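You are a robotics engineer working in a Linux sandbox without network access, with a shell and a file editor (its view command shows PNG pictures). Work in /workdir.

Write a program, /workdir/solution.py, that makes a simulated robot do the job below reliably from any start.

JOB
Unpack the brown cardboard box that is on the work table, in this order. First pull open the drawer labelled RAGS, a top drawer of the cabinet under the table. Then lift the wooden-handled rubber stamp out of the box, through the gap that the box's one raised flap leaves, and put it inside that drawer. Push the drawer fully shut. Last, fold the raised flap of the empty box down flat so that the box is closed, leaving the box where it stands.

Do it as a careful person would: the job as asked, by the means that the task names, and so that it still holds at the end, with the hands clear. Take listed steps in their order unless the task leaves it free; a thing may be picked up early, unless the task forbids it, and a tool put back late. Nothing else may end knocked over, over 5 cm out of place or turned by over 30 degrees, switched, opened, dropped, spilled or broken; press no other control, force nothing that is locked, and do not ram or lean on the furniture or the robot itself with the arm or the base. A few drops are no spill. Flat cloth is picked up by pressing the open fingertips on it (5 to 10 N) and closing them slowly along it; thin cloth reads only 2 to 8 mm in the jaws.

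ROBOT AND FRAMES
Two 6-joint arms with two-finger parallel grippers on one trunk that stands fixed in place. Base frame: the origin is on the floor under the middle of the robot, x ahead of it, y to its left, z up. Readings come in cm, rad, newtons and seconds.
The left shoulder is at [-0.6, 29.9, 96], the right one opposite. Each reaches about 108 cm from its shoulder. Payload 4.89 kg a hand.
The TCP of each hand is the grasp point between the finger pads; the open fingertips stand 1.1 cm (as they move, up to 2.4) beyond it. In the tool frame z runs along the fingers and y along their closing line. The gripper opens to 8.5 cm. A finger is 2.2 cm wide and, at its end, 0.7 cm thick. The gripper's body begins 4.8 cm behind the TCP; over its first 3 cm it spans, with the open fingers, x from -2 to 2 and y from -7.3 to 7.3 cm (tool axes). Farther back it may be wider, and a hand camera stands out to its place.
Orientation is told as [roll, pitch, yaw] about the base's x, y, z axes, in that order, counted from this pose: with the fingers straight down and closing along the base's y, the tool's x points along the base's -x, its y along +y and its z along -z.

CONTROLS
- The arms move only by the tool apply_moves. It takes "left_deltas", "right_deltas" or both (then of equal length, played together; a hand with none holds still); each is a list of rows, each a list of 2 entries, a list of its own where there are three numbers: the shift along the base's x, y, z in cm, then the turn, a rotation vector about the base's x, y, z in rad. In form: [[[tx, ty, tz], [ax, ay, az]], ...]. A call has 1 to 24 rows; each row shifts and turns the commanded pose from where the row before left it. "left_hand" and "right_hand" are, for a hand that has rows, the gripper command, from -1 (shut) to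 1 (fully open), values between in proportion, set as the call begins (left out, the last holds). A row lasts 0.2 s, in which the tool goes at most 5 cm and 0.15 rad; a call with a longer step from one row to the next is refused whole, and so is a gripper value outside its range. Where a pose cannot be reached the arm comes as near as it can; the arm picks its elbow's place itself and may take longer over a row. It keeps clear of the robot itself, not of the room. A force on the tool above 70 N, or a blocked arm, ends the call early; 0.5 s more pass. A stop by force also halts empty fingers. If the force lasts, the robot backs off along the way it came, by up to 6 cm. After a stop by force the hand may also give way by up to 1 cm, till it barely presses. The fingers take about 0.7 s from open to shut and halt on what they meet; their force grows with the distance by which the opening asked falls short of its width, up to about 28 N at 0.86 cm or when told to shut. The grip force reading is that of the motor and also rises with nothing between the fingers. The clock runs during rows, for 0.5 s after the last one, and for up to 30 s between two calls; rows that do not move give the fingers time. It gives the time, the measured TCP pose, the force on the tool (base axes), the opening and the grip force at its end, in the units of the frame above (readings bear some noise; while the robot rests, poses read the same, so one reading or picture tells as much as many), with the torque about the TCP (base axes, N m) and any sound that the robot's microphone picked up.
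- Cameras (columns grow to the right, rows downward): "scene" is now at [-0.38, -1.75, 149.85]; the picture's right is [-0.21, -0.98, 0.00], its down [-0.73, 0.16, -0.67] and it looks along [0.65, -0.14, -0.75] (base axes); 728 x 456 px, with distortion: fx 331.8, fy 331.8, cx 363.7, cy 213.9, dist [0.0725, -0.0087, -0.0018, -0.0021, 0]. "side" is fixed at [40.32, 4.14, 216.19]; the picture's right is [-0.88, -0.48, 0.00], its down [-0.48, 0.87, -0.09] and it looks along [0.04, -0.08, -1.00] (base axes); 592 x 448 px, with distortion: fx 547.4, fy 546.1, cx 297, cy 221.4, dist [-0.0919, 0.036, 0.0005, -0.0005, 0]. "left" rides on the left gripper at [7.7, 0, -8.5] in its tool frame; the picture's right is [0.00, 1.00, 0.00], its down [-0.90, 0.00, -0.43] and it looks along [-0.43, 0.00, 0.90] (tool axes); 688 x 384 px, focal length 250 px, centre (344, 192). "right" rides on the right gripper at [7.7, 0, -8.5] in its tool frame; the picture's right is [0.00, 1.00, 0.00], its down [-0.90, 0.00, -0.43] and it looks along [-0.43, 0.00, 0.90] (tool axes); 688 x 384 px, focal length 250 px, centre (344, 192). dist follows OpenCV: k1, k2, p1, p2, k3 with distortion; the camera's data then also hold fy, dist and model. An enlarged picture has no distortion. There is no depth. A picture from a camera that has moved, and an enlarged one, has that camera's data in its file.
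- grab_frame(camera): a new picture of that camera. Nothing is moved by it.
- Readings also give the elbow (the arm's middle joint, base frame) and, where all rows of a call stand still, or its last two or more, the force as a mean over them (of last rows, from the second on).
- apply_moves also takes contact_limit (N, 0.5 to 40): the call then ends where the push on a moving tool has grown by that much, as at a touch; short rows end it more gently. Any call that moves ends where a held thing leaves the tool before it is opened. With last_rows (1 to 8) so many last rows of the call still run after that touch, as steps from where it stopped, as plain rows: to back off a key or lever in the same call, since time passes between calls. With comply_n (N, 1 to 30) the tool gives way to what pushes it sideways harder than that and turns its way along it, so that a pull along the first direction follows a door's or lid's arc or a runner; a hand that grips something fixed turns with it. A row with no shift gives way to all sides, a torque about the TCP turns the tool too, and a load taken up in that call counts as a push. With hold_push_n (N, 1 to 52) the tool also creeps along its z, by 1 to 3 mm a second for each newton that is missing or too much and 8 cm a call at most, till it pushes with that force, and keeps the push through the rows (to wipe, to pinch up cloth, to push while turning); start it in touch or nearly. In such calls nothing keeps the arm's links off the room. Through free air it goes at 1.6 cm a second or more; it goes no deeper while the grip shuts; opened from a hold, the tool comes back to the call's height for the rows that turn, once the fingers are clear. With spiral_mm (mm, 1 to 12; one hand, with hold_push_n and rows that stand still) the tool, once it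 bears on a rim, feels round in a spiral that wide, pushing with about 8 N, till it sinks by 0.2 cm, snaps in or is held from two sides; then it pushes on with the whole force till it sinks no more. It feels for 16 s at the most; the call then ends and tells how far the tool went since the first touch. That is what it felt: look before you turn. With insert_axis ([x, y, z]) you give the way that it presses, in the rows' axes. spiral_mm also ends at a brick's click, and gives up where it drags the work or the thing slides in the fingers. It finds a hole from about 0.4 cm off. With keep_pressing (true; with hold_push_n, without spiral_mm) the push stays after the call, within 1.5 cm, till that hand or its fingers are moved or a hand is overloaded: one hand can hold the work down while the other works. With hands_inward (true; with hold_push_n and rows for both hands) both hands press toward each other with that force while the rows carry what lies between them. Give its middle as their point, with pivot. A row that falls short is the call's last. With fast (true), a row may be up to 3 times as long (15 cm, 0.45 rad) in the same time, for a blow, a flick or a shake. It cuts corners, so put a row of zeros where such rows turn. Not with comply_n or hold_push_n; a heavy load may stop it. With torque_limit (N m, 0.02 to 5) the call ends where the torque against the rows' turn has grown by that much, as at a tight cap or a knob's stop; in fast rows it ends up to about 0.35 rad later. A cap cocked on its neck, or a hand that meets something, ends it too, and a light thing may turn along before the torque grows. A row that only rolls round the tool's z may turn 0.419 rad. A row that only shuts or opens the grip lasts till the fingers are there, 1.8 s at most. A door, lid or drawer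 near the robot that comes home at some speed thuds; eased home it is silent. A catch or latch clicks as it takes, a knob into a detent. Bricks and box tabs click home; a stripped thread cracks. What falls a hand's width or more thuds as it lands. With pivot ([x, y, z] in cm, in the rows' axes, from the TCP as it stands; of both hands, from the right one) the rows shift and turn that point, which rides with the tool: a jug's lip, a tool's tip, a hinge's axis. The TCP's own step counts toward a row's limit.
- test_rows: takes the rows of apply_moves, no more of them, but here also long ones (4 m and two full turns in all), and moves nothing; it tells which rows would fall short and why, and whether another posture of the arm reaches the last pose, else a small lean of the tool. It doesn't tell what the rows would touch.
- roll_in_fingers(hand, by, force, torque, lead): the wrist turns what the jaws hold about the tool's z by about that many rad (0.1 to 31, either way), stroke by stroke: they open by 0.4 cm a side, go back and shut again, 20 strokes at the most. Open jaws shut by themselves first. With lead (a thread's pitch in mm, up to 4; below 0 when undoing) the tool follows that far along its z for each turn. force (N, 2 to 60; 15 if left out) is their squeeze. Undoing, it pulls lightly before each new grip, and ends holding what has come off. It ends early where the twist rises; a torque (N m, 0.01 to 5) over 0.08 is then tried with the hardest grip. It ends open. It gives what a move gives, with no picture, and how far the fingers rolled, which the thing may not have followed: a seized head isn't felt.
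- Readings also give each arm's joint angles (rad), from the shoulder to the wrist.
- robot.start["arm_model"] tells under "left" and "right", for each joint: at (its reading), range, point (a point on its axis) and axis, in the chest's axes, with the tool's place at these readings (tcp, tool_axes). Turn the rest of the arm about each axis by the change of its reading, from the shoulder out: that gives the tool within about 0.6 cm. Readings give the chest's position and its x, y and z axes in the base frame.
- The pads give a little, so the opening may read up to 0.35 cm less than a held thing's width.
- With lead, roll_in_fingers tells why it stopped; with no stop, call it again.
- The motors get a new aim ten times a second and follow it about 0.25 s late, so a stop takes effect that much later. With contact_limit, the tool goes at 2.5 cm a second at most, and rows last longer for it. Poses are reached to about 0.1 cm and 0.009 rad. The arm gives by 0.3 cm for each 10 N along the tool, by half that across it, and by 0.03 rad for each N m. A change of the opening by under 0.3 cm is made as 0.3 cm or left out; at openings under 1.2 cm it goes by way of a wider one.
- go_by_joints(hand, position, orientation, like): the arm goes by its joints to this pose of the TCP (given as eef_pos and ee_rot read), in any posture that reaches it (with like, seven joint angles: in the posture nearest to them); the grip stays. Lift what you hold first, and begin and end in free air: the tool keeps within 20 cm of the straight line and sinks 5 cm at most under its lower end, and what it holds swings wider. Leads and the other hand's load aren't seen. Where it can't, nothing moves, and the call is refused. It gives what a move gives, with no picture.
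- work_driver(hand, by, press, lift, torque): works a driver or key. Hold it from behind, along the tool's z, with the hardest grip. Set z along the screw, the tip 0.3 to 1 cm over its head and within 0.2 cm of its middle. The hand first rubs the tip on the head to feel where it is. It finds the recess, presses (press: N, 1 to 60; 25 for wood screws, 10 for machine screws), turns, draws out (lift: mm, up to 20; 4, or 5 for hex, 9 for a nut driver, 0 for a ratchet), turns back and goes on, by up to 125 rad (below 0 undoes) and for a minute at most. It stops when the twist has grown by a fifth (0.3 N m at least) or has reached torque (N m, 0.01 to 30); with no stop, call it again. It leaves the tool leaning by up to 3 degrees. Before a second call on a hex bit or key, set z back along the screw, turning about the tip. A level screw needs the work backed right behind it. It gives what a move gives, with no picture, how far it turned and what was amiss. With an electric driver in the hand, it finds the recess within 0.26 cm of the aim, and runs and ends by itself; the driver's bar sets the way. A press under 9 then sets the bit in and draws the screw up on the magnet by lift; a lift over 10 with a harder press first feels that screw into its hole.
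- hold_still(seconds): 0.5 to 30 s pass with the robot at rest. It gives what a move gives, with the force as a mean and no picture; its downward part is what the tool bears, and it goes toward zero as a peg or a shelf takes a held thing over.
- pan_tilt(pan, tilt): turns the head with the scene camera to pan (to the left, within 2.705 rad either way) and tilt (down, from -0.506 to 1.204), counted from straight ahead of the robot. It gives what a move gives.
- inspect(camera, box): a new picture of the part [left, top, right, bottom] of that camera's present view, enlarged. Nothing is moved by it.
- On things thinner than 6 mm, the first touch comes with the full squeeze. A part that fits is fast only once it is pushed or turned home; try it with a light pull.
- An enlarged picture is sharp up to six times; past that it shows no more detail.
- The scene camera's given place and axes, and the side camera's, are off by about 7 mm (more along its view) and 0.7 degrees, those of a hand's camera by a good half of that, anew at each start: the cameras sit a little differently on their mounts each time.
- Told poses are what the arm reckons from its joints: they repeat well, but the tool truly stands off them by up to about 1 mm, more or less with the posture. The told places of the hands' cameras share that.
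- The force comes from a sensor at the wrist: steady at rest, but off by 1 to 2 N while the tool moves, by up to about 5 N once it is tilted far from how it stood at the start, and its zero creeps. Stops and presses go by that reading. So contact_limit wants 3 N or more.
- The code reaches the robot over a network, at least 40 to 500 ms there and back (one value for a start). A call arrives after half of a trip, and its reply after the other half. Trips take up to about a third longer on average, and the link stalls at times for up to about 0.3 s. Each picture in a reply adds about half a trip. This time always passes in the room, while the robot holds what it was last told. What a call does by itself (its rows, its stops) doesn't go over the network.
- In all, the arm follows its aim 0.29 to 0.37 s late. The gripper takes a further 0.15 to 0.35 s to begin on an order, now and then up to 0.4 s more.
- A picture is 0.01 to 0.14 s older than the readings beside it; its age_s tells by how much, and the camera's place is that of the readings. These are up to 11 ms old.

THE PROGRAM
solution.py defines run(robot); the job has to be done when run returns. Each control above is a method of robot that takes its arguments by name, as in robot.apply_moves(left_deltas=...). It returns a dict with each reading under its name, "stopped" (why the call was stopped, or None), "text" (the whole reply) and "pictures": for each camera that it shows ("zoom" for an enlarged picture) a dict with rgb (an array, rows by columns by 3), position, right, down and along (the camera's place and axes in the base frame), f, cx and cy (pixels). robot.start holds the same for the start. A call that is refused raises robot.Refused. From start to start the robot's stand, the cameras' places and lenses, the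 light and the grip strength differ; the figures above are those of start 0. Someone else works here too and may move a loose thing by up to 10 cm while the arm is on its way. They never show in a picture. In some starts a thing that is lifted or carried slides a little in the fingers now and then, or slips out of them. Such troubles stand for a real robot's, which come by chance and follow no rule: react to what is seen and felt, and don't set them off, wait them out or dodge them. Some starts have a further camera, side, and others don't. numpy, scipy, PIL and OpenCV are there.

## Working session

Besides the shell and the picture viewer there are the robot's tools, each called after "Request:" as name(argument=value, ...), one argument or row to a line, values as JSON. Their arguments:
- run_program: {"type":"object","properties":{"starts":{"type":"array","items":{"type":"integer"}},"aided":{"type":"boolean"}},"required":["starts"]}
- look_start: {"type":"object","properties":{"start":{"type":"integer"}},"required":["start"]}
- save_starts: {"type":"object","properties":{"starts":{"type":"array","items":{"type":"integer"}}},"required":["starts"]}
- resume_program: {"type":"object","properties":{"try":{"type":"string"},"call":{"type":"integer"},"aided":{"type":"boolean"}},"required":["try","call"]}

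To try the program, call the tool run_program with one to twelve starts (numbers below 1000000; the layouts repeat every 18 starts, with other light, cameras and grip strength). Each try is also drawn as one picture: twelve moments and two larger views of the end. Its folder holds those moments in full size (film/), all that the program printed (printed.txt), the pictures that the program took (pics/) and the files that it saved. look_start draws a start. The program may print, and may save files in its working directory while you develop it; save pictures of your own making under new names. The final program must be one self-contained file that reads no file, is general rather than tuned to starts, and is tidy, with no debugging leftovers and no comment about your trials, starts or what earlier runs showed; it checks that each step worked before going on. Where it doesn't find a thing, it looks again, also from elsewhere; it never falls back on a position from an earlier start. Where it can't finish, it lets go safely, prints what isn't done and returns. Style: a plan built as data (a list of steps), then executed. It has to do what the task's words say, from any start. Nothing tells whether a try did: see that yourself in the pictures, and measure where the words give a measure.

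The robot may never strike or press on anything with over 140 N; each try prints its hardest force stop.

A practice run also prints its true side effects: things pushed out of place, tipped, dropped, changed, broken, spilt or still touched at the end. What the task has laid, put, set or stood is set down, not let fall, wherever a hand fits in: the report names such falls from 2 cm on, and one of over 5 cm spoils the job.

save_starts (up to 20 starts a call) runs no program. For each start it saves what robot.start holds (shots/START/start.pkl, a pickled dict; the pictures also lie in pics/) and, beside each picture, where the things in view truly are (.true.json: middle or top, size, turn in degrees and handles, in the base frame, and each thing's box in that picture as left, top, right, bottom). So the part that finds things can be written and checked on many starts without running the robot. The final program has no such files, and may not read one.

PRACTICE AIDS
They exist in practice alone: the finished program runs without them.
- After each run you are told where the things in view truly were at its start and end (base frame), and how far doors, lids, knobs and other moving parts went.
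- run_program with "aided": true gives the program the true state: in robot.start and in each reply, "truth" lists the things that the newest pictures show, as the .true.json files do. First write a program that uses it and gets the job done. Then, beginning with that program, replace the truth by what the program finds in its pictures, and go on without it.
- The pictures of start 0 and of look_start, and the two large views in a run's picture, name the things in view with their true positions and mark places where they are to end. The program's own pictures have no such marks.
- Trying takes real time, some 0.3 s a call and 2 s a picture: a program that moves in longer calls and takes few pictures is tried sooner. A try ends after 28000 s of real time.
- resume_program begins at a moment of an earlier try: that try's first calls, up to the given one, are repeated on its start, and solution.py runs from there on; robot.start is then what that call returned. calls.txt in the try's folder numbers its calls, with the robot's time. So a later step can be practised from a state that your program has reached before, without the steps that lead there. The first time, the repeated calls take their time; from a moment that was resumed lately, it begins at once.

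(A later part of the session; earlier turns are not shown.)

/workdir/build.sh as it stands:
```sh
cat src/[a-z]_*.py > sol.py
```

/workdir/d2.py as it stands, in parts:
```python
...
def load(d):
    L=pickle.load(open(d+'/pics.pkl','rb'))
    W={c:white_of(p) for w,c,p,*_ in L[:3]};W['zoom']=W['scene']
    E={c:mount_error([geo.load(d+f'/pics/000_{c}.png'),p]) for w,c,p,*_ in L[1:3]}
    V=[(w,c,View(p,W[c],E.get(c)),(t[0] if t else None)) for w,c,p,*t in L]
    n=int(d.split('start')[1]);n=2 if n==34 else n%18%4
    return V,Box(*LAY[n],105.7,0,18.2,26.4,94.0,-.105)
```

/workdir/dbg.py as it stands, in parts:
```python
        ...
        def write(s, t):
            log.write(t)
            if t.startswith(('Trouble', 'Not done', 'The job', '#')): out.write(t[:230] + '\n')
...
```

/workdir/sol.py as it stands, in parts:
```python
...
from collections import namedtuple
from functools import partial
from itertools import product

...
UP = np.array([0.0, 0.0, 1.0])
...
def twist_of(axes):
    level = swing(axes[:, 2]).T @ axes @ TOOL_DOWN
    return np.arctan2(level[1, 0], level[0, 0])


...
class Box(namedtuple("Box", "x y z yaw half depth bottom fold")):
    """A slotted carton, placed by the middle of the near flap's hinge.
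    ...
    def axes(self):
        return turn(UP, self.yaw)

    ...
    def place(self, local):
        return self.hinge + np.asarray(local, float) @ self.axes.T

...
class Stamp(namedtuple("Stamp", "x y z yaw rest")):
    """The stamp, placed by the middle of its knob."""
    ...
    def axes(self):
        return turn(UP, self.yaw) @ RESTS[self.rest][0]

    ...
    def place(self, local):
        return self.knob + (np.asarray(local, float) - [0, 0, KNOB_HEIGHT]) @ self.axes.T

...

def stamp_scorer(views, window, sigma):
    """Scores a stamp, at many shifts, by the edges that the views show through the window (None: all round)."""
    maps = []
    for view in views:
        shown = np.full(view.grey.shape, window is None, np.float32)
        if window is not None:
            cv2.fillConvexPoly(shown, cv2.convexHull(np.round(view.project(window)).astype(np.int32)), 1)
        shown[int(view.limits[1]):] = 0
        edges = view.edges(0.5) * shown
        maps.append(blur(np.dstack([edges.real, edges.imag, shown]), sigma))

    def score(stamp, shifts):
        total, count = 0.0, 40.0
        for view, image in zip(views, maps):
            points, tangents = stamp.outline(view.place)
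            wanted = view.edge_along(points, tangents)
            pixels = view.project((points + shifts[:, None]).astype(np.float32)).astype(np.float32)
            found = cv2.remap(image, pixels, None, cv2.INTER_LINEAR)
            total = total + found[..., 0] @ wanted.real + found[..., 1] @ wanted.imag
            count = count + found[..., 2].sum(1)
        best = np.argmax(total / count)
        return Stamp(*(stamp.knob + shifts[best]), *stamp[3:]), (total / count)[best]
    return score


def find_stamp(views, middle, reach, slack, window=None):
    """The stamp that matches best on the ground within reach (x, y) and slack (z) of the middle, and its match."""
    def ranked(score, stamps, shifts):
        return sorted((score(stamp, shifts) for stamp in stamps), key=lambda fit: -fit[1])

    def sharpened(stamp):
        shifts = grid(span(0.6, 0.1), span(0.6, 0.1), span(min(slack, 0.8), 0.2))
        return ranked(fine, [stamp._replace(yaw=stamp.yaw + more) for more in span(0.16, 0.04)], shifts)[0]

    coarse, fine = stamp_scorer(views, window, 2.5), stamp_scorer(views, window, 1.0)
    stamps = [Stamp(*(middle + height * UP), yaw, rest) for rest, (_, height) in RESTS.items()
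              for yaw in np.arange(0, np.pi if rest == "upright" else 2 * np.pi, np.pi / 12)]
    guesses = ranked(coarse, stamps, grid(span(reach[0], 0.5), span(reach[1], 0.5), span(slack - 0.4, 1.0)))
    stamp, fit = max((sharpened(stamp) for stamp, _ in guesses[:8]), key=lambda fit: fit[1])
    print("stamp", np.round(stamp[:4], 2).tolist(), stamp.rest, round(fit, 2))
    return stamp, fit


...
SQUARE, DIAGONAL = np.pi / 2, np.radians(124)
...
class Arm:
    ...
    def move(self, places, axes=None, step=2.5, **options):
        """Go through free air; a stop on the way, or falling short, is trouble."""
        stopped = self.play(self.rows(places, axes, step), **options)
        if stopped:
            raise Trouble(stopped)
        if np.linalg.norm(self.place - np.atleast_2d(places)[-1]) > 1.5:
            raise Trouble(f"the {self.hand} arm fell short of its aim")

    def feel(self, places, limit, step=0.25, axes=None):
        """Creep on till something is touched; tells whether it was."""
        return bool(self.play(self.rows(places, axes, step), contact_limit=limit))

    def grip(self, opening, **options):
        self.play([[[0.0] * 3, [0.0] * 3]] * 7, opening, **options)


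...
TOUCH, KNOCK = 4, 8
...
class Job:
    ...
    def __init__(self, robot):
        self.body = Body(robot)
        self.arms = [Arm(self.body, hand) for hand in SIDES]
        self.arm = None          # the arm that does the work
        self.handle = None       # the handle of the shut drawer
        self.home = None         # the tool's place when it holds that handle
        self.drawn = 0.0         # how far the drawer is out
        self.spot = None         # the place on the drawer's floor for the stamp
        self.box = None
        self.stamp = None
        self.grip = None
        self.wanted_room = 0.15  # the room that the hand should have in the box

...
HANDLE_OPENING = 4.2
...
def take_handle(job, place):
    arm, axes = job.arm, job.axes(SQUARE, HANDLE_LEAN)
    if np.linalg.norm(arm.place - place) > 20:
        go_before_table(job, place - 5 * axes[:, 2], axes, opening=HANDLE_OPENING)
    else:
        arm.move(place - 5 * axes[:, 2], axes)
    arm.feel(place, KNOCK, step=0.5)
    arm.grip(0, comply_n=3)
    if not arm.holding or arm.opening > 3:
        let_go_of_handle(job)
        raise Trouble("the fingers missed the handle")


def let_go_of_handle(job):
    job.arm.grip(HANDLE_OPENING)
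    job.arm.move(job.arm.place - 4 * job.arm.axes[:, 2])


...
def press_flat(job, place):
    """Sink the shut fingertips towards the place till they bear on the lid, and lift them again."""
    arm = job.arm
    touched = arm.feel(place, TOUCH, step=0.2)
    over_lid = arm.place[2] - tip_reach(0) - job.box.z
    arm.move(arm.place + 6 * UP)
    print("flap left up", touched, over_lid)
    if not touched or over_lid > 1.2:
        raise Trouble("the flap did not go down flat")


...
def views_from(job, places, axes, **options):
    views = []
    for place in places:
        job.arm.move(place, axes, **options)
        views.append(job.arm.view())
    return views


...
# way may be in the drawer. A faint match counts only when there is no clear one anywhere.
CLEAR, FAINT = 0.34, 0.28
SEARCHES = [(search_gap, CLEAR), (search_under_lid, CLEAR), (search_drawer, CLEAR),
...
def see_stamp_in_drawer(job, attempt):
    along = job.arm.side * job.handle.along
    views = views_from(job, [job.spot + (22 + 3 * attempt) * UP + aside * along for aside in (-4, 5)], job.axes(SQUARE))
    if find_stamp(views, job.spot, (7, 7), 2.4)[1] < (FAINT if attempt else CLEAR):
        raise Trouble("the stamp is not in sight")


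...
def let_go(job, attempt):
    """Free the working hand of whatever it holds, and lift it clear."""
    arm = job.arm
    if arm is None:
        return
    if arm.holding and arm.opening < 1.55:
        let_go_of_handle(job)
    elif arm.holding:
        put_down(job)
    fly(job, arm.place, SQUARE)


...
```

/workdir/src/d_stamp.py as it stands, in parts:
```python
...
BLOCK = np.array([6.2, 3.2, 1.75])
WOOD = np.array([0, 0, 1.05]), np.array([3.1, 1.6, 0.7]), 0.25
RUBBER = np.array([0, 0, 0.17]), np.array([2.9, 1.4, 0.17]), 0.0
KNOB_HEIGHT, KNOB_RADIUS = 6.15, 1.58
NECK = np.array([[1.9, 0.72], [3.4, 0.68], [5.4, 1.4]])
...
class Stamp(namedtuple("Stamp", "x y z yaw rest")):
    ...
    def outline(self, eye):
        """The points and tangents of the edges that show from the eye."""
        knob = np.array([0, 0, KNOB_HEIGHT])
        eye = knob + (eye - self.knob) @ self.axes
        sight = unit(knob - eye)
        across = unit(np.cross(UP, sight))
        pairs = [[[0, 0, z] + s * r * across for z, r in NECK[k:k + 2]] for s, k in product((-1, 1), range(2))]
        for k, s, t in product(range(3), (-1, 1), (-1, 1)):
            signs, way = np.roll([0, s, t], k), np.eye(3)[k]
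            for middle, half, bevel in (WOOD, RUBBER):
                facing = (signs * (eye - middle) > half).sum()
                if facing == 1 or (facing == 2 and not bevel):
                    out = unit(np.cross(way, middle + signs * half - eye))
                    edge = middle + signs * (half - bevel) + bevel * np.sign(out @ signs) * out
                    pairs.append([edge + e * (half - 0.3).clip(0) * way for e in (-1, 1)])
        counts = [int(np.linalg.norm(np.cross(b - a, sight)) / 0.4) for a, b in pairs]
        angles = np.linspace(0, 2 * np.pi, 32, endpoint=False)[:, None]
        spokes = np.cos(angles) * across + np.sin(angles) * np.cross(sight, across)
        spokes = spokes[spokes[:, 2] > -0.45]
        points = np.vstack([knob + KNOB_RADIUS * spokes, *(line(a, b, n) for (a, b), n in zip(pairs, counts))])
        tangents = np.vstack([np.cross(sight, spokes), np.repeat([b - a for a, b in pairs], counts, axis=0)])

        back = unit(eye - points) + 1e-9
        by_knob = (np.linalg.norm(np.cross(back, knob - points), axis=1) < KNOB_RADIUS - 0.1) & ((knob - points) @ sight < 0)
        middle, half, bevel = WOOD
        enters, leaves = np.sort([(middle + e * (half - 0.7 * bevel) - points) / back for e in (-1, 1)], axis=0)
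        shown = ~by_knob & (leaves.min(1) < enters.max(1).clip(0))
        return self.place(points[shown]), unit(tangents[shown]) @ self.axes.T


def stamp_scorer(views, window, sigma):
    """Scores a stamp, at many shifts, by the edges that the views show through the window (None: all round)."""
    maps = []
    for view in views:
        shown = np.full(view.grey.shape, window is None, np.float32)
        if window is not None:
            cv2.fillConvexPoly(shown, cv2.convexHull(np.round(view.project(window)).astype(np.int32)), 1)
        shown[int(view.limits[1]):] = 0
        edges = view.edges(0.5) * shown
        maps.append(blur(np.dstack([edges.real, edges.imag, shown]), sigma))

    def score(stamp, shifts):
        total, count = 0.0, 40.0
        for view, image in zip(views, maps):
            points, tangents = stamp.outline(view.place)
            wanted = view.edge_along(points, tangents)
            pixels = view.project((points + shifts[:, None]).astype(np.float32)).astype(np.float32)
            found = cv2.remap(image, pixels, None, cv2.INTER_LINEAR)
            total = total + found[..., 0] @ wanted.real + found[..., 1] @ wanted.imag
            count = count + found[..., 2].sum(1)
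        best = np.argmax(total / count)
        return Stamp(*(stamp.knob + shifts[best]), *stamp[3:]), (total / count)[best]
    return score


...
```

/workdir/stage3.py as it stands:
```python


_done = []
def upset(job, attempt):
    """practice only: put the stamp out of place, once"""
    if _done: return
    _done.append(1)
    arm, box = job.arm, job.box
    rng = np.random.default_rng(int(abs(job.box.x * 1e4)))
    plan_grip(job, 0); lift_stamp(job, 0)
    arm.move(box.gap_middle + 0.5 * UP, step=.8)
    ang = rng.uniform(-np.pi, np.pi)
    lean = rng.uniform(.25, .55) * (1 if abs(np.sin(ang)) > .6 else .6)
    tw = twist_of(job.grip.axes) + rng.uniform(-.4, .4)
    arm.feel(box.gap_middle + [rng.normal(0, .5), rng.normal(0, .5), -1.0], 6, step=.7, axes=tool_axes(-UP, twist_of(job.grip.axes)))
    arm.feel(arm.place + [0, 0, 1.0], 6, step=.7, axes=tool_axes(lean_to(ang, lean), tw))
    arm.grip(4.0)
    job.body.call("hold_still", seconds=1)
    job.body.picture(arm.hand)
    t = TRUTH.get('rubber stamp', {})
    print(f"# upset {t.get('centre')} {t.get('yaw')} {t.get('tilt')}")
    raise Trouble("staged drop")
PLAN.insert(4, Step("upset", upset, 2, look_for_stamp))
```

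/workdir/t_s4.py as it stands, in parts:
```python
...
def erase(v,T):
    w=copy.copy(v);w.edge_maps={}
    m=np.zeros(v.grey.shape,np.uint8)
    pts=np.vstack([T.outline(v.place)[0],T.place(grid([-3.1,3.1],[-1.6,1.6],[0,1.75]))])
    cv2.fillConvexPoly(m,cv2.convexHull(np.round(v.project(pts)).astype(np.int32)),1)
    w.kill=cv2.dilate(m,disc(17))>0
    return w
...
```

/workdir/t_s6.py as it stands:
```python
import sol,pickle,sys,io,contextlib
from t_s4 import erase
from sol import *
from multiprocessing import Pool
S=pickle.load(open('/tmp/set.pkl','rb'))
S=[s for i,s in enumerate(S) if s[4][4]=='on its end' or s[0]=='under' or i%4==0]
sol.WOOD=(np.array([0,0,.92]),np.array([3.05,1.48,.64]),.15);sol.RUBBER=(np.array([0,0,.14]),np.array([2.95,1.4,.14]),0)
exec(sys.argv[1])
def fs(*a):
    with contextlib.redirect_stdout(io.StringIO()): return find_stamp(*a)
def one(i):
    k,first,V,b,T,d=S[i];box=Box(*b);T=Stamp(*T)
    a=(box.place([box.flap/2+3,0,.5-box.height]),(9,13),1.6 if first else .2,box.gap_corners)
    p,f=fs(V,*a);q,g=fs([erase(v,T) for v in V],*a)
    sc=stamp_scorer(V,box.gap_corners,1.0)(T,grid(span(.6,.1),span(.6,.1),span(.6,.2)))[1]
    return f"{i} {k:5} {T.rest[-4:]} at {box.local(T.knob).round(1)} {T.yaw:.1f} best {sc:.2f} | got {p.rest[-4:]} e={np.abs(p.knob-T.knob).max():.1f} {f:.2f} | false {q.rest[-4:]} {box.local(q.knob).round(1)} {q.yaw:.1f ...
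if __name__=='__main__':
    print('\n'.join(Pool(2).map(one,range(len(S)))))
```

```bash
cd /workdir; python - <<'EOF'
import re
s=open('src/d_stamp.py').read()
s=s.replace('''WOOD = np.array([0, 0, 1.05]), np.array([3.1, 1.6, 0.7]), 0.25
RUBBER = np.array([0, 0, 0.17]), np.array([2.9, 1.4, 0.17]), 0.0
''','''WOOD = np.array([0, 0, 0.92]), np.array([3.05, 1.48, 0.64]), 0.15  # middle, half size, bevel
RUBBER = np.array([0, 0, 0.14]), np.array([2.95, 1.4, 0.14]), 0.0
''')
s=s.replace('''            total = total + found[..., 0] @ wanted.real + found[..., 1] @ wanted.imag
''','''            matches = found[..., 0] * wanted.real + found[..., 1] * wanted.imag
            total = total + matches.sum(1) - ONE_WAY * np.abs(matches @ wanted)
''')
s=s.replace('''def stamp_scorer(''','''ONE_WAY = 0.6


def stamp_scorer(''')
s=s.replace('''        by_knob = (np.linalg.norm(np.cross(back, knob - points), axis=1) < KNOB_RADIUS - 0.1) & ((knob - points) @ sight < 0)
''','''        past_knob = np.linalg.norm(np.cross(back, knob - points), axis=1)
        by_knob = (past_knob < KNOB_RADIUS - 0.1) & ((knob - points) @ sight < 0)
''')
open('src/d_stamp.py','w').write(s)
EOF
sh build.sh; time OMP_NUM_THREADS=1 python t_s6.py "sol.ONE_WAY=.8" | cut -c1-130
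```

```text
0 gap   ight at [ 7.1  0.1 -5. ] 0.0 best 0.43 | got ight e=0.1 0.43 | false ight [ 3.   6.7 -2.6] 0.3 0.15
1 under side at [ 7.5  7.7 -9.5] 3.1 best 0.28 | got side e=0.2 0.28 | false  end [18.8  3.7 -9.9] 5.4 0.16
2 gap   ight at [ 7.8 -0.3 -4.7] 0.0 best 0.36 | got ight e=0.3 0.37 | false  end [ 5.8  7.8 -9.6] 0.5 0.13
3 under side at [ 4.  -7.6 -9.5] 0.1 best 0.28 | got side e=0.2 0.27 | false ight [ 5.2 11.1 -4.7] 1.7 0.19
4 under side at [ 6.4  6.2 -9.1] 3.4 best 0.30 | got side e=0.4 0.30 | false side [18.3  4.1 -9.5] 0.0 0.13
5 gap   ight at [ 7.   0.2 -5. ] 0.0 best 0.42 | got ight e=0.4 0.42 | false side [ 6.2  5.8 -7.4] 2.1 0.13
6 under side at [ 3.9 -6.5 -9.5] -0.6 best 0.30 | got side e=0.3 0.31 | false  end [18.5  3.7 -9.5] 5.5 0.15
7 gap   side at [ 7.   5.7 -9.4] 2.9 best 0.35 | got side e=0.2 0.35 | false ight [ 8.5 11.5 -5. ] 2.4 0.07
8 under side at [ 5.6 -5.7 -9.4] 2.7 best 0.26 | got side e=0.2 0.26 | false ight [ 7.1 10.1 -5. ] -0.0 0.19
9 gap   side at [ 6.9  0.9 -9.4] 3.0 best 0.37 | got side e=0.3 0.36 | false  end [ 7.8  7.  -9.5] 0.4 0.15
10 gap   side at [ 2.5 -6.3 -9.3] -0.4 best 0.21 | got ight e=4.9 0.22 | false side [ 9.7  3.9 -9.4] 1.6 0.14
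11 gap   side at [ 7.9 -0.2 -9.3] 1.0 best 0.37 | got side e=0.3 0.39 | false side [ 8.4  7.2 -9.6] 1.4 0.13
12 under ight at [ 3.   0.2 -5. ] 1.3 best 0.45 | got ight e=0.2 0.45 | false ight [15.5 10.6 -5. ] 1.6 0.19
13 gap   side at [ 4.8  6.5 -9.1] 3.6 best 0.16 | got side e=4.4 0.21 | false  end [ 8.3 -7.1 -9.2] 6.0 0.18
14 gap   ight at [ 7.2  0.3 -4.8] 0.0 best 0.42 | got ight e=0.2 0.41 | false ight [ 0.5  7.9 -4.2] 2.2 0.15
15 under side at [ 4.1 -8.3 -9.3] -0.1 best 0.21 | got side e=0.4 0.22 | false  end [17.7 -5.1 -8.9] 1.1 0.17
16 gap   side at [ 5.9 -3.  -9.2] -1.0 best 0.34 | got side e=0.3 0.34 | false ight [  4.6 -12.8  -4.9] 1.0 0.15
17 gap    end at [ 1.9  3.6 -9.2] 3.0 best 0.18 | got  end e=10.9 0.17 | false  end [ 8.  -7.4 -9.3] 5.9 0.17
18 under  end at [ 1.9  3.6 -9.2] 3.0 best 0.36 | got  end e=0.3 0.35 | false ight [ 5.6 11.6 -4.5] 1.6 0.22
real	1m7.616s
user	2m3.564s
sys	0m6.017s
```

```bash
cd /workdir; cat > t_s7.py <<'EOF'
import sol,pickle,sys,io,contextlib
from t_s4 import erase
from sol import *
from multiprocessing import Pool
S=pickle.load(open('/tmp/set.pkl','rb'))
S=[s for i,s in enumerate(S) if s[4][4]!='upright' or s[0]=='under' or i%6==0]
exec(sys.argv[1])
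def fs(*a):
    with contextlib.redirect_stdout(io.StringIO()): return find_stamp(*a)
def one(i):
    k,first,V,b,T,d=S[i];box=Box(*b);T=Stamp(*T)
    a=(box.place([box.flap/2+3,0,.5-box.height]),(9,13),1.6 if first else .2,box.gap_corners)
    p,f=fs(V,*a);q,g=fs([erase(v,T) for v in V],*a)
    return k,T.rest[-4:],np.abs(p.knob-T.knob).max()<.7 and p.rest==T.rest,int(100*f),int(100*g)
if __name__=='__main__':
    R=Pool(2).map(one,range(len(S)))
    for k in('gap','under'):
        print(k,'up',sorted(r[3] for r in R if r[0]==k and r[2] and r[1]=='ight'),'lying',sorted(r[3] for r in R if r[0]==k and r[2] and r[1]!='ight'),'wrong',sorted(r[3] for r in R if r[0]==k and not r[2]),'false',sorted(r[4] for r in R if r[0]==k)[-6:])
EOF
for l in .6 .75; do echo $l; OMP_NUM_THREADS=1 python t_s7.py "sol.ONE_WAY=$l"; done
```

```text
.6
gap up [22, 38, 43, 43, 44] lying [22, 25, 28, 29, 29, 30, 32, 33, 36, 37, 38, 38, 38, 38, 39, 39, 39, 40, 40, 41, 41, 42] wrong [20, 20, 21, 27] false [19, 20, 20, 20, 21, 21]
under up [46] lying [27, 27, 34, 35, 36, 36, 37] wrong [] false [20, 20, 20, 20, 23, 24]
.75
gap up [35, 41, 42, 43] lying [22, 22, 25, 28, 33, 33, 34, 34, 34, 35, 35, 35, 36, 36, 37, 37, 38, 40] wrong [17, 17, 18, 19, 19, 21, 22, 25, 25] false [17, 17, 18, 18, 18, 19]
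under up [45] lying [23, 26, 29, 30, 31, 32, 35] wrong [] false [15, 17, 19, 19, 19, 22]
```

```bash
cd /workdir; python - <<'EOF'
import re
def sub(f,a,b):
    s=open(f).read(); assert a in s,(f,a); open(f,'w').write(s.replace(a,b))
d='src/d_stamp.py';g='src/g_steps.py';h='src/h_plan.py'
sub(d,'''ONE_WAY = 0.6


def stamp_scorer(views, window, sigma):
    """Scores a stamp, at many shifts, by the edges that the views show through the window (None: all round)."""
''','''def stamp_scorer(views, window, sigma):
    """Scores a stamp, at many shifts, by the edges that the views show through the window (None: all round).

    Matches that all run one way count for less, since any straight crease or rim would give them.
    """
''')
sub(d,'ONE_WAY * np.abs','0.6 * np.abs')
sub(d,'''    stamp, fit = max((sharpened(stamp) for stamp, _ in guesses[:8]), key=lambda fit: fit[1])
    print("stamp", np.round(stamp[:4], 2).tolist(), stamp.rest, round(fit, 2))
    return stamp, fit
''','''    return max((sharpened(stamp) for stamp, _ in guesses[:8]), key=lambda fit: fit[1])
''')
sub(g,'CLEAR, FAINT = 0.34, 0.28','CLEAR, FAINT = 0.28, 0.23')
s=open(g).read()
s=re.sub(r'\n *(g = job.grip; )?print\(.*','',s)
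open(g,'w').write(s)
sub('src/a_head.py','from functools import partial\n','')
sub(g,'''        self.drawn = 0.0         # how far the drawer is out
''','''        self.drawn = 0.0         # how far the drawer is out
        self.on_handle = False   # whether the fingers are round the handle
''')
sub(g,'''    arm.feel(place, KNOCK, step=0.5)
    arm.grip(0, comply_n=3)
''','''    arm.feel(place, KNOCK, step=0.5)
    job.on_handle = True
    arm.grip(0, comply_n=3)
''')
sub(g,'''    job.arm.grip(HANDLE_OPENING)
    job.arm.move(job.arm.place - 4''','''    job.arm.grip(HANDLE_OPENING)
    job.on_handle = False
    job.arm.move(job.arm.place - 4''')
sub(h,'if arm.holding and arm.opening < 1.55:','if job.on_handle:')
sub(g,'''    views = views_from(job, [job.spot + (22 + 3 * attempt) * UP + aside * along for aside in (-4, 5)], job.axes(SQUARE))
''','''    above = job.spot + (22 + 3 * attempt) * UP
    views = views_from(job, [above + aside * along for aside in (-4, 5)], job.axes(SQUARE))
''')
s=open('dbg.py').read()
s='''

def _logged(f, show):
    def g(*a, **k):
        r = f(*a, **k)
        print(show(r, *a))
        return r
    g.__name__ = f.__name__
    return g
_r = lambda v: np.round(v, 2).tolist()
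find_stamp = _logged(find_stamp, lambda r, *a: f"stamp {_r(r[0][:4])} {r[0].rest} {r[1]:.2f}")
refine_box = _logged(refine_box, lambda r, *a: f"box {_r(r[0])} {r[1]:.2f}")
best_grip = _logged(best_grip, lambda g, *a: f"grip {_r([g.place, g.axes[:, 2]])} {twist_of(g.axes):.2f} {g.opening:.1f} {g.room:.2f}")
best_push = _logged(best_push, lambda p, *a: "drag none" if not p else f"drag {_r([p[0].place, p[0].axes[:, 2], p[1].place, p[1].axes[:, 2]])} {twist_of(p[0].axes):.2f} {p[0].room:.2f}")
'''+s
open('dbg.py','w').write(s)
EOF
sh build.sh; grep -n "print" sol.py; awk 'length>120{print FILENAME": "FNR}' src/*.py; python -m pyflakes sol.py 2>&1 | head; cat sol.py dbg.py > solution.py; cat lg2.py; cat summ.py | head -30
```

```text
1334:            print(f"Trouble trying to {step.goal}: {trouble}")
1368:        print("Not done:", "; ".join(step.goal for step in undone))
1370:        print("The job is done.")
python3.13: No module named pyflakes
import sys,re
for d in sys.argv[1:]:
    print('==',d);on=0;last=''
    for l in open(f'runs/{d}/log.txt'):
        l=l.strip().replace("'",'')
        if 'staged' in l or 'slipped' in l or 'held thing' in l:
            if not on: print(last)
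            on=1
        if l.startswith('TRUE stamp'):
            last='TRUE '+re.sub(r'centre: \[.*?\], |handles: ','',l[10:])
            if on: print(last)
        if not on: continue
        if l.startswith('drag'): print(l[:130]);k=2
        if l.startswith('grip'): print('  '+l[:90])
        if 'contact_limit: 4}' in l or ('contact_limit: 8}' in l and 'stopped' in l): print('     ',re.sub(r'apply . n=\d+ |contact_limit: |F \[.*?\]|t=\S+','',l)[:95])
        if l.startswith('Trouble') and 'reach' not in l: print('  T',l.split(':')[1][:40])
        if l.startswith('flap left'): break
import pickle,json,glob,sys,os
for i in sorted(int(x) for x in os.listdir('shots')):
    s=pickle.load(open(f'shots/{i}/start.pkl','rb'))
    T={}
    for f in glob.glob(f'shots/{i}/pics/*.true.json'):
        for t in json.load(open(f))['things']: T[t['name']]=t
    print('---',i,list(s['pictures']),s['left_eef_pos'],s['right_eef_pos'],s['head pan, tilt'],s['chest position'], s['pictures']['scene']['position'],s['pictures']['scene']['f'])
    for n,t in T.items():
        print('   ',n,{k:v for k,v in t.items() if k not in('name','box','moves')})
```

Request:
run_program(
  starts=[39,40,41,42],
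)

```text
start 39: the program ran to its end; ended at 170 s after 82 calls; force stops 0; side effects: none; picture: runs/028_start39/film.png
truly, at the start (base frame, cm): rag drawer middle [74.4, 5.5, 80.0], slid to 0.0 (shut 0.0, open 40.0); rubber stamp middle [74.0, 4.0, 98.5], turned 0.0 degrees; cardboard box front flap middle [66.1, 4.0, 112.2], turned to 6.0 degrees (shut -90.0, open 60.0)
truly, at the end (base frame, cm): rag drawer middle [74.4, 5.5, 80.0], slid to -0.0 (shut 0.0, open 40.0); rubber stamp middle [69.5, 4.0, 79.7], turned -3.0 degrees; cardboard box front flap middle [73.4, 4.0, 105.7], turned to -90.0 degrees (shut -90.0, open 60.0); cardboard box back flap middle [86.7, 4.0, 105.7], turned to -90.0 degrees (shut -90.0, open 60.0); cardboard box left flap middle [80.0, 15.6, 105.2], turned to -90.0 degrees (shut -90.0, open 60.0); cardboard box right flap middle [80.0, -7.6, 105.2], turned to -90.0 degrees (shut -90.0, open 60.0); cardboard box middle [80.0, 4.0, 99.6], turned -90.0 degrees; steel tongs middle [101.4, 27.6, 95.2], turned 2.0 degrees; measuring jug middle [115.5, 5.0, 101.2], turned 90.0 degrees; valve seat ring middle [90.5, 36.6, 94.9], turned 0.0 degrees
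truly, parts that move: rag drawer slides from 0 (shut) to 400 (open) mm: 0 at the start, 0 to 218.5 on the way, -0 at the end; cardboard box front flap turns from -90 (shut) to 60 (open) degrees: 6 at the start, -90 to 6 on the way, -90 at the end; cardboard box left flap turns from -90 (shut) to 60 (open) degrees: -90 at the start, -90 to -90 on the way, -90 at the end; cardboard box right flap turns from -90 (shut) to 60 (open) degrees: -90 at the start, -90 to -90 on the way, -90 at the end; cardboard box back flap turns from -90 (shut) to 60 (open) degrees: -90 at the start, -90 to -90 on the way, -90 at the end; card drawer slides from 0 (shut) to 400 (open) mm: 0 at the start, 0 to 0 on the way, 0 at the end; kitchen scale tare button slides from 0 (shut) to 2 (open) mm: -0 at the start, -0 to -0 on the way, -0 at the end
Trouble trying to see that the box is closed: the left arm fell short of its aim
Trouble trying to fold the flap down: the left arm fell short of its aim
Trouble trying to fold the flap down: the left arm fell short of its aim
Trouble trying to fold the flap down: the left arm fell short of its aim
Trouble trying to let go safely: the left arm fell short of its aim
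Trouble trying to let go safely: the left arm fell short of its aim
Not done:

start 40: the program ran to its end; ended at 182 s after 82 calls; force stops 0; side effects: none; picture: runs/028_start40/film.png
truly, at the start (base frame, cm): rag drawer middle [69.4, -4.5, 80.0], slid to 0.0 (shut 0.0, open 40.0); rubber stamp middle [69.0, -6.0, 98.5], turned 0.0 degrees; cardboard box front flap middle [61.1, -6.0, 112.2], turned to 6.0 degrees (shut -90.0, open 60.0)
truly, at the end (base frame, cm): rag drawer middle [69.4, -4.5, 80.0], slid to 0.0 (shut 0.0, open 40.0); rubber stamp middle [65.2, -4.6, 79.6], turned 1.0 degrees; cardboard box front flap middle [68.4, -6.0, 105.7], turned to -90.0 degrees (shut -90.0, open 60.0)
truly, parts that move: rag drawer slides from 0 (shut) to 400 (open) mm: 0 at the start, 0 to 219 on the way, 0 at the end; cardboard box front flap turns from -90 (shut) to 60 (open) degrees: 6 at the start, -90 to 6 on the way, -90 at the end; cardboard box left flap turns from -90 (shut) to 60 (open) degrees: -90 at the start, -90 to -90 on the way, -90 at the end; cardboard box right flap turns from -90 (shut) to 60 (open) degrees: -90 at the start, -90 to -90 on the way, -90 at the end; cardboard box back flap turns from -90 (shut) to 60 (open) degrees: -90 at the start, -90 to -90 on the way, -90 at the end; card drawer slides from 0 (shut) to 400 (open) mm: 0 at the start, 0 to 0 on the way, 0 at the end; kitchen scale tare button slides from 0 (shut) to 2 (open) mm: -0 at the start, -0 to -0 on the way, -0 at the end
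The job is done.

start 41: the program ran to its end; ended at 181 s after 80 calls; force stops 0; side effects: none; picture: runs/028_start41/film.png
truly, at the start (base frame, cm): rag drawer middle [64.4, -4.5, 80.0], slid to 0.0 (shut 0.0, open 40.0); rubber stamp middle [64.0, -6.0, 98.5], turned 0.0 degrees; cardboard box front flap middle [56.1, -6.0, 112.2], turned to 6.0 degrees (shut -90.0, open 60.0); cardboard box right flap middle [70.0, -17.6, 105.2], turned to -90.0 degrees (shut -90.0, open 60.0)
truly, at the end (base frame, cm): rag drawer middle [64.4, -4.5, 80.0], slid to 0.0 (shut 0.0, open 40.0); rubber stamp middle [60.2, -4.6, 79.6], turned 1.0 degrees; cardboard box front flap middle [63.4, -6.0, 105.7], turned to -90.0 degrees (shut -90.0, open 60.0)
truly, parts that move: rag drawer slides from 0 (shut) to 400 (open) mm: 0 at the start, 0 to 218.7 on the way, 0 at the end; cardboard box front flap turns from -90 (shut) to 60 (open) degrees: 6 at the start, -90 to 6 on the way, -90 at the end; cardboard box right flap turns from -90 (shut) to 60 (open) degrees: -90 at the start, -90 to -90 on the way, -90 at the end; cardboard box left flap turns from -90 (shut) to 60 (open) degrees: -90 at the start, -90 to -90 on the way, -90 at the end; cardboard box back flap turns from -90 (shut) to 60 (open) degrees: -90 at the start, -90 to -90 on the way, -90 at the end; card drawer slides from 0 (shut) to 400 (open) mm: 0 at the start, 0 to 0 on the way, 0 at the end
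The job is done.

start 42: the program ran to its end; ended at 180 s after 82 calls; force stops 0; side effects: none; picture: runs/028_start42/film.png
truly, at the start (base frame, cm): rag drawer middle [74.4, -4.5, 80.0], slid to 0.0 (shut 0.0, open 40.0); rubber stamp middle [74.0, -6.0, 98.5], turned 0.0 degrees; cardboard box front flap middle [66.1, -6.0, 112.2], turned to 6.0 degrees (shut -90.0, open 60.0)
truly, at the end (base frame, cm): rag drawer middle [74.4, -4.5, 80.0], slid to 0.0 (shut 0.0, open 40.0); rubber stamp middle [70.1, -5.1, 79.8], turned 5.0 degrees; cardboard box front flap middle [73.4, -6.0, 105.7], turned to -90.0 degrees (shut -90.0, open 60.0)
truly, parts that move: rag drawer slides from 0 (shut) to 400 (open) mm: 0 at the start, 0 to 218.3 on the way, 0 at the end; cardboard box front flap turns from -90 (shut) to 60 (open) degrees: 6 at the start, -90 to 6.2 on the way, -90 at the end; cardboard box left flap turns from -90 (shut) to 60 (open) degrees: -90 at the start, -90 to -90 on the way, -90 at the end; cardboard box right flap turns from -90 (shut) to 60 (open) degrees: -90 at the start, -90 to -90 on the way, -90 at the end; cardboard box back flap turns from -90 (shut) to 60 (open) degrees: -90 at the start, -90 to -90 on the way, -90 at the end; card drawer slides from 0 (shut) to 400 (open) mm: 0 at the start, 0 to 0 on the way, 0 at the end; kitchen scale tare button slides from 0 (shut) to 2 (open) mm: -0 at the start, -0 to -0 on the way, -0 at the end
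Trouble trying to see that the box is closed: the right arm fell short of its aim
Trouble trying to fold the flap down: the right arm fell short of its aim
Trouble trying to fold the flap down: the right arm fell short of its aim
Trouble trying to fold the flap down: the right arm fell short of its aim
Trouble trying to let go safely: the right arm fell short of its aim
Not done:
```

```bash
cd /workdir; tail -28 runs/028_start42/log.txt | cut -c1-150; grep -h "^stamp" runs/028_*/log.txt
```

```text
box [66.78, -5.99, 105.9, -0.0, 18.22, 26.55, 94.37, -0.12] 0.49
  t=137.2 apply r n=7 {} at [56.64, -6.04, 128.63] [-0.349, 0.0, 1.571] F [-0.8, 0.7, 0.7] op 4.2 
  t=141.6 apply r n=18 {'right_hand': -1.0} at [56.66, -5.97, 120.87] [0.001, -0.883, 0.0] F [-2.0, 1.0, 2.2] op 0.0 
  t=144.2 apply r n=8 {} at [62.71, -5.95, 117.25] [0.0, -0.883, -0.005] F [-2.3, 1.6, 2.0] op 0.0 
  t=145.8 apply r n=4 {} at [65.9, -6.02, 117.41] [-0.002, -0.871, 0.0] F [-2.1, 0.9, 1.7] op 0.0 
  t=147.4 apply r n=4 {} at [69.18, -5.97, 116.82] [0.005, -0.782, -0.007] F [-2.3, 0.7, 1.4] op 0.0 
  t=148.9 apply r n=4 {} at [72.1, -6.0, 115.2] [0.002, -0.634, -0.001] F [-2.1, 0.7, 1.2] op 0.0 
  t=150.5 apply r n=4 {} at [74.61, -5.98, 113.06] [-0.002, -0.387, 0.0] F [-1.3, 0.7, 0.0] op 0.0 
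  t=152.0 apply r n=4 {} at [76.14, -6.01, 110.12] [0.007, -0.188, -0.002] F [-0.7, 0.0, 0.1] op 0.0 
  t=154.8 apply r n=15 {'contact_limit': 4} at [76.21, -6.02, 108.55] [0.007, -0.188, -0.002] F [-0.2, 0.5, 1.4] op 0.0 stopped in row 10 (right hand)
  t=156.1 apply r n=3 {} at [76.24, -6.05, 114.53] [0.007, -0.188, -0.002] F [-0.6, 0.1, -0.5] op 0.0 
  t=157.5 apply r n=3 {'right_hand': -1.0} at [82.56, -6.01, 114.57] [0.007, -0.188, -0.002] F [-0.7, 0.2, -0.2] op 0.0 
  t=163.1 apply r n=24 {'contact_limit': 4} at [82.6, -6.01, 109.78] [0.007, -0.188, -0.002] F [-0.7, 0.3, 0.5] op 0.0 
  t=165.6 apply r n=13 {'contact_limit': 4} at [82.6, -6.05, 108.57] [0.005, -0.189, -0.002] F [-0.4, 0.2, 1.4] op 0.0 stopped in row 9 (right hand): 
  t=166.9 apply r n=3 {} at [82.61, -6.03, 114.53] [0.007, -0.189, -0.002] F [-0.6, 0.1, 0.5] op 0.0 
  t=168.5 apply r n=6 {} at [81.89, -6.08, 121.54] [-0.002, -0.274, 0.0] F [-0.9, 0.3, 0.2] op 0.0 
Trouble trying to see that the box is closed: the right arm fell short of its aim
  t=169.4 apply r n=3 {} at [81.65, -6.18, 122.6] [0.0, -0.288, -0.001] F [-1.0, -0.1, 0.1] op 0.0 
Trouble trying to fold the flap down: the right arm fell short of its aim
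  t=170.4 apply r n=3 {} at [81.39, -6.19, 123.67] [0.002, -0.304, -0.002] F [-0.6, 0.3, 0.1] op 0.0 
Trouble trying to fold the flap down: the right arm fell short of its aim
  t=171.6 apply r n=3 {} at [80.85, -6.3, 125.19] [0.002, -0.323, 0.007] F [-0.7, 0.5, 0.3] op 0.0 
Trouble trying to fold the flap down: the right arm fell short of its aim
  t=172.7 apply r n=2 {} at [80.21, -6.42, 126.81] [0.003, -0.342, 0.007] F [-0.9, 0.6, 0.4] op 0.0 
Trouble trying to let go safely: the right arm fell short of its aim
  t=174.7 apply r n=14 {} at [80.07, -6.44, 127.36] [-0.204, -0.288, 0.651] F [-0.8, 0.1, 0.0] op 0.0 
  t=179.9 apply r n=22 {'left_hand': 1.0, 'right_hand': 1.0} at [29.86, -29.05, 130.03] [-0.002, -0.555, 0.494] F [-1.3, 1.3, 1.0] op 8.52 
Not done: fold the flap down; press the lid flat; see that the box is closed; take the hands clear
stamp [74.04, 4.04, 100.76, -0.04] upright 0.41
stamp [47.73, 4.1, 81.63, -0.04] upright 0.39
stamp [69.11, -6.09, 100.87, 0.0] upright 0.44
stamp [43.43, -4.66, 81.79, 0.04] upright 0.43
stamp [63.96, -6.01, 100.91, 0.0] upright 0.44
stamp [38.31, -4.6, 81.75, 0.04] upright 0.43
stamp [74.02, -5.88, 100.92, 0.0] upright 0.45
stamp [48.29, -4.99, 82.02, 0.08] upright 0.34
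```

```bash
cd /workdir; python - <<'EOF'
def sub(f,a,b):
    s=open(f).read(); assert a in s,(f,a); open(f,'w').write(s.replace(a,b))
g='src/g_steps.py'
sub(g,'''    arm.move(arm.place + 6 * UP)
''','''    arm.move([arm.place + 4 * UP, job.box.gap_middle + 8 * UP])
''')
EOF
sh build.sh; cp sol.py solution.py; grep -n "def press_flat" -A12 solution.py
```

```text
1134:def press_flat(job, place):
1135-    """Sink the shut fingertips towards the place till they bear on the lid, and lift them again."""
1136-    arm = job.arm
1137-    touched = arm.feel(place, TOUCH, step=0.2)
1138-    over_lid = arm.place[2] - tip_reach(0) - job.box.z
1139-    arm.move([arm.place + 4 * UP, job.box.gap_middle + 8 * UP])
1140-    if not touched or over_lid > 1.2:
1141-        raise Trouble("the flap did not go down flat")
1142-
1143-
1144-def fold_flap(job, attempt):
1145-    """Push the flap over along its arc with the shut fingertips, and press it flat."""
1146-    look_at_box(job, attempt)
```

Request:
run_program(
  starts=[43,44,45,46],
)

```text
start 43: the program ran to its end; ended at 198 s after 80 calls; force stops 0; side effects: none; picture: runs/029_start43/film.png
truly, at the start (base frame, cm): rag drawer middle [74.4, 5.5, 80.0], slid to 0.0 (shut 0.0, open 40.0); rubber stamp middle [74.0, 4.0, 98.5], turned 0.0 degrees; cardboard box front flap middle [66.1, 4.0, 112.2], turned to 6.0 degrees (shut -90.0, open 60.0)
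truly, at the end (base frame, cm): rag drawer middle [74.4, 5.5, 80.0], slid to 0.0 (shut 0.0, open 40.0); rubber stamp middle [70.2, 3.5, 79.6], turned -1.0 degrees; cardboard box front flap middle [73.4, 4.0, 105.7], turned to -90.0 degrees (shut -90.0, open 60.0)
truly, parts that move: rag drawer slides from 0 (shut) to 400 (open) mm: 0 at the start, 0 to 218.5 on the way, 0 at the end; cardboard box front flap turns from -90 (shut) to 60 (open) degrees: 6 at the start, -90 to 6 on the way, -90 at the end; cardboard box left flap turns from -90 (shut) to 60 (open) degrees: -90 at the start, -90 to -90 on the way, -90 at the end; cardboard box right flap turns from -90 (shut) to 60 (open) degrees: -90 at the start, -90 to -90 on the way, -90 at the end; cardboard box back flap turns from -90 (shut) to 60 (open) degrees: -90 at the start, -90 to -90 on the way, -90 at the end; card drawer slides from 0 (shut) to 400 (open) mm: 0 at the start, 0 to 0 on the way, 0 at the end; kitchen scale tare button slides from 0 (shut) to 2 (open) mm: -0 at the start, -0 to -0 on the way, -0 at the end
The job is done.

start 44: the program ran to its end; ended at 195 s after 81 calls; force stops 0; side effects: none; picture: runs/029_start44/film.png
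truly, at the start (base frame, cm): rag drawer middle [69.4, -4.5, 80.0], slid to 0.0 (shut 0.0, open 40.0); rubber stamp middle [69.0, -6.0, 98.5], turned 0.0 degrees; cardboard box front flap middle [61.1, -6.0, 112.2], turned to 6.0 degrees (shut -90.0, open 60.0); cardboard box right flap middle [75.0, -17.6, 105.2], turned to -90.0 degrees (shut -90.0, open 60.0)
truly, at the end (base frame, cm): rag drawer middle [69.4, -4.5, 80.0], slid to 0.0 (shut 0.0, open 40.0); rubber stamp middle [65.1, -4.7, 79.6], turned 3.0 degrees; cardboard box front flap middle [68.3, -6.0, 105.7], turned to -90.0 degrees (shut -90.0, open 60.0)
truly, parts that move: rag drawer slides from 0 (shut) to 400 (open) mm: 0 at the start, 0 to 219.2 on the way, 0 at the end; cardboard box front flap turns from -90 (shut) to 60 (open) degrees: 6 at the start, -90 to 6 on the way, -90 at the end; cardboard box right flap turns from -90 (shut) to 60 (open) degrees: -90 at the start, -90 to -90 on the way, -90 at the end; cardboard box left flap turns from -90 (shut) to 60 (open) degrees: -90 at the start, -90 to -90 on the way, -90 at the end; cardboard box back flap turns from -90 (shut) to 60 (open) degrees: -90 at the start, -90 to -90 on the way, -90 at the end; card drawer slides from 0 (shut) to 400 (open) mm: 0 at the start, 0 to 0 on the way, 0 at the end
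The job is done.

start 45: the program ran to its end; ended at 200 s after 82 calls; force stops 0; side effects: none; picture: runs/029_start45/film.png
truly, at the start (base frame, cm): rag drawer middle [64.4, -4.5, 80.0], slid to 0.0 (shut 0.0, open 40.0); rubber stamp middle [64.0, -6.0, 98.5], turned 0.0 degrees; cardboard box front flap middle [56.1, -6.0, 112.2], turned to 6.0 degrees (shut -90.0, open 60.0)
truly, at the end (base frame, cm): rag drawer middle [64.4, -4.5, 80.0], slid to 0.0 (shut 0.0, open 40.0); rubber stamp middle [59.9, -5.6, 79.8], turned 1.0 degrees; cardboard box front flap middle [63.4, -6.0, 105.7], turned to -90.0 degrees (shut -90.0, open 60.0)
truly, parts that move: rag drawer slides from 0 (shut) to 400 (open) mm: 0 at the start, 0 to 218.9 on the way, 0 at the end; cardboard box front flap turns from -90 (shut) to 60 (open) degrees: 6 at the start, -90 to 6 on the way, -90 at the end; cardboard box left flap turns from -90 (shut) to 60 (open) degrees: -90 at the start, -90 to -90 on the way, -90 at the end; cardboard box right flap turns from -90 (shut) to 60 (open) degrees: -90 at the start, -90 to -90 on the way, -90 at the end; cardboard box back flap turns from -90 (shut) to 60 (open) degrees: -90 at the start, -90 to -90 on the way, -90 at the end; card drawer slides from 0 (shut) to 400 (open) mm: 0 at the start, 0 to 0 on the way, 0 at the end
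The job is done.

start 46: the program ran to its end; ended at 197 s after 81 calls; force stops 0; side effects: none; picture: runs/029_start46/film.png
truly, at the start (base frame, cm): rag drawer middle [74.4, -4.5, 80.0], slid to 0.0 (shut 0.0, open 40.0); rubber stamp middle [74.0, -6.0, 98.5], turned 0.0 degrees; cardboard box front flap middle [66.1, -6.0, 112.2], turned to 6.0 degrees (shut -90.0, open 60.0)
truly, at the end (base frame, cm): rag drawer middle [74.4, -4.5, 80.0], slid to 0.0 (shut 0.0, open 40.0); rubber stamp middle [70.2, -4.1, 79.6], turned 1.0 degrees; cardboard box front flap middle [73.3, -6.0, 105.7], turned to -90.0 degrees (shut -90.0, open 60.0)
truly, parts that move: rag drawer slides from 0 (shut) to 400 (open) mm: 0 at the start, 0 to 218.4 on the way, 0 at the end; cardboard box front flap turns from -90 (shut) to 60 (open) degrees: 6 at the start, -90 to 6 on the way, -90 at the end; cardboard box left flap turns from -90 (shut) to 60 (open) degrees: -90 at the start, -90 to -90 on the way, -90 at the end; cardboard box right flap turns from -90 (shut) to 60 (open) degrees: -90 at the start, -90 to -90 on the way, -90 at the end; cardboard box back flap turns from -90 (shut) to 60 (open) degrees: -90 at the start, -90 to -90 on the way, -90 at the end; card drawer slides from 0 (shut) to 400 (open) mm: 0 at the start, 0 to 0 on the way, 0 at the end
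The job is done.
```

```bash
cd /workdir; cp sol.py good_029.py; rm -rf /tmp/src_029; cp -r src /tmp/src_029; cat sol.py stage3.py dbg.py > solution.py
```

```text
(no output)
```

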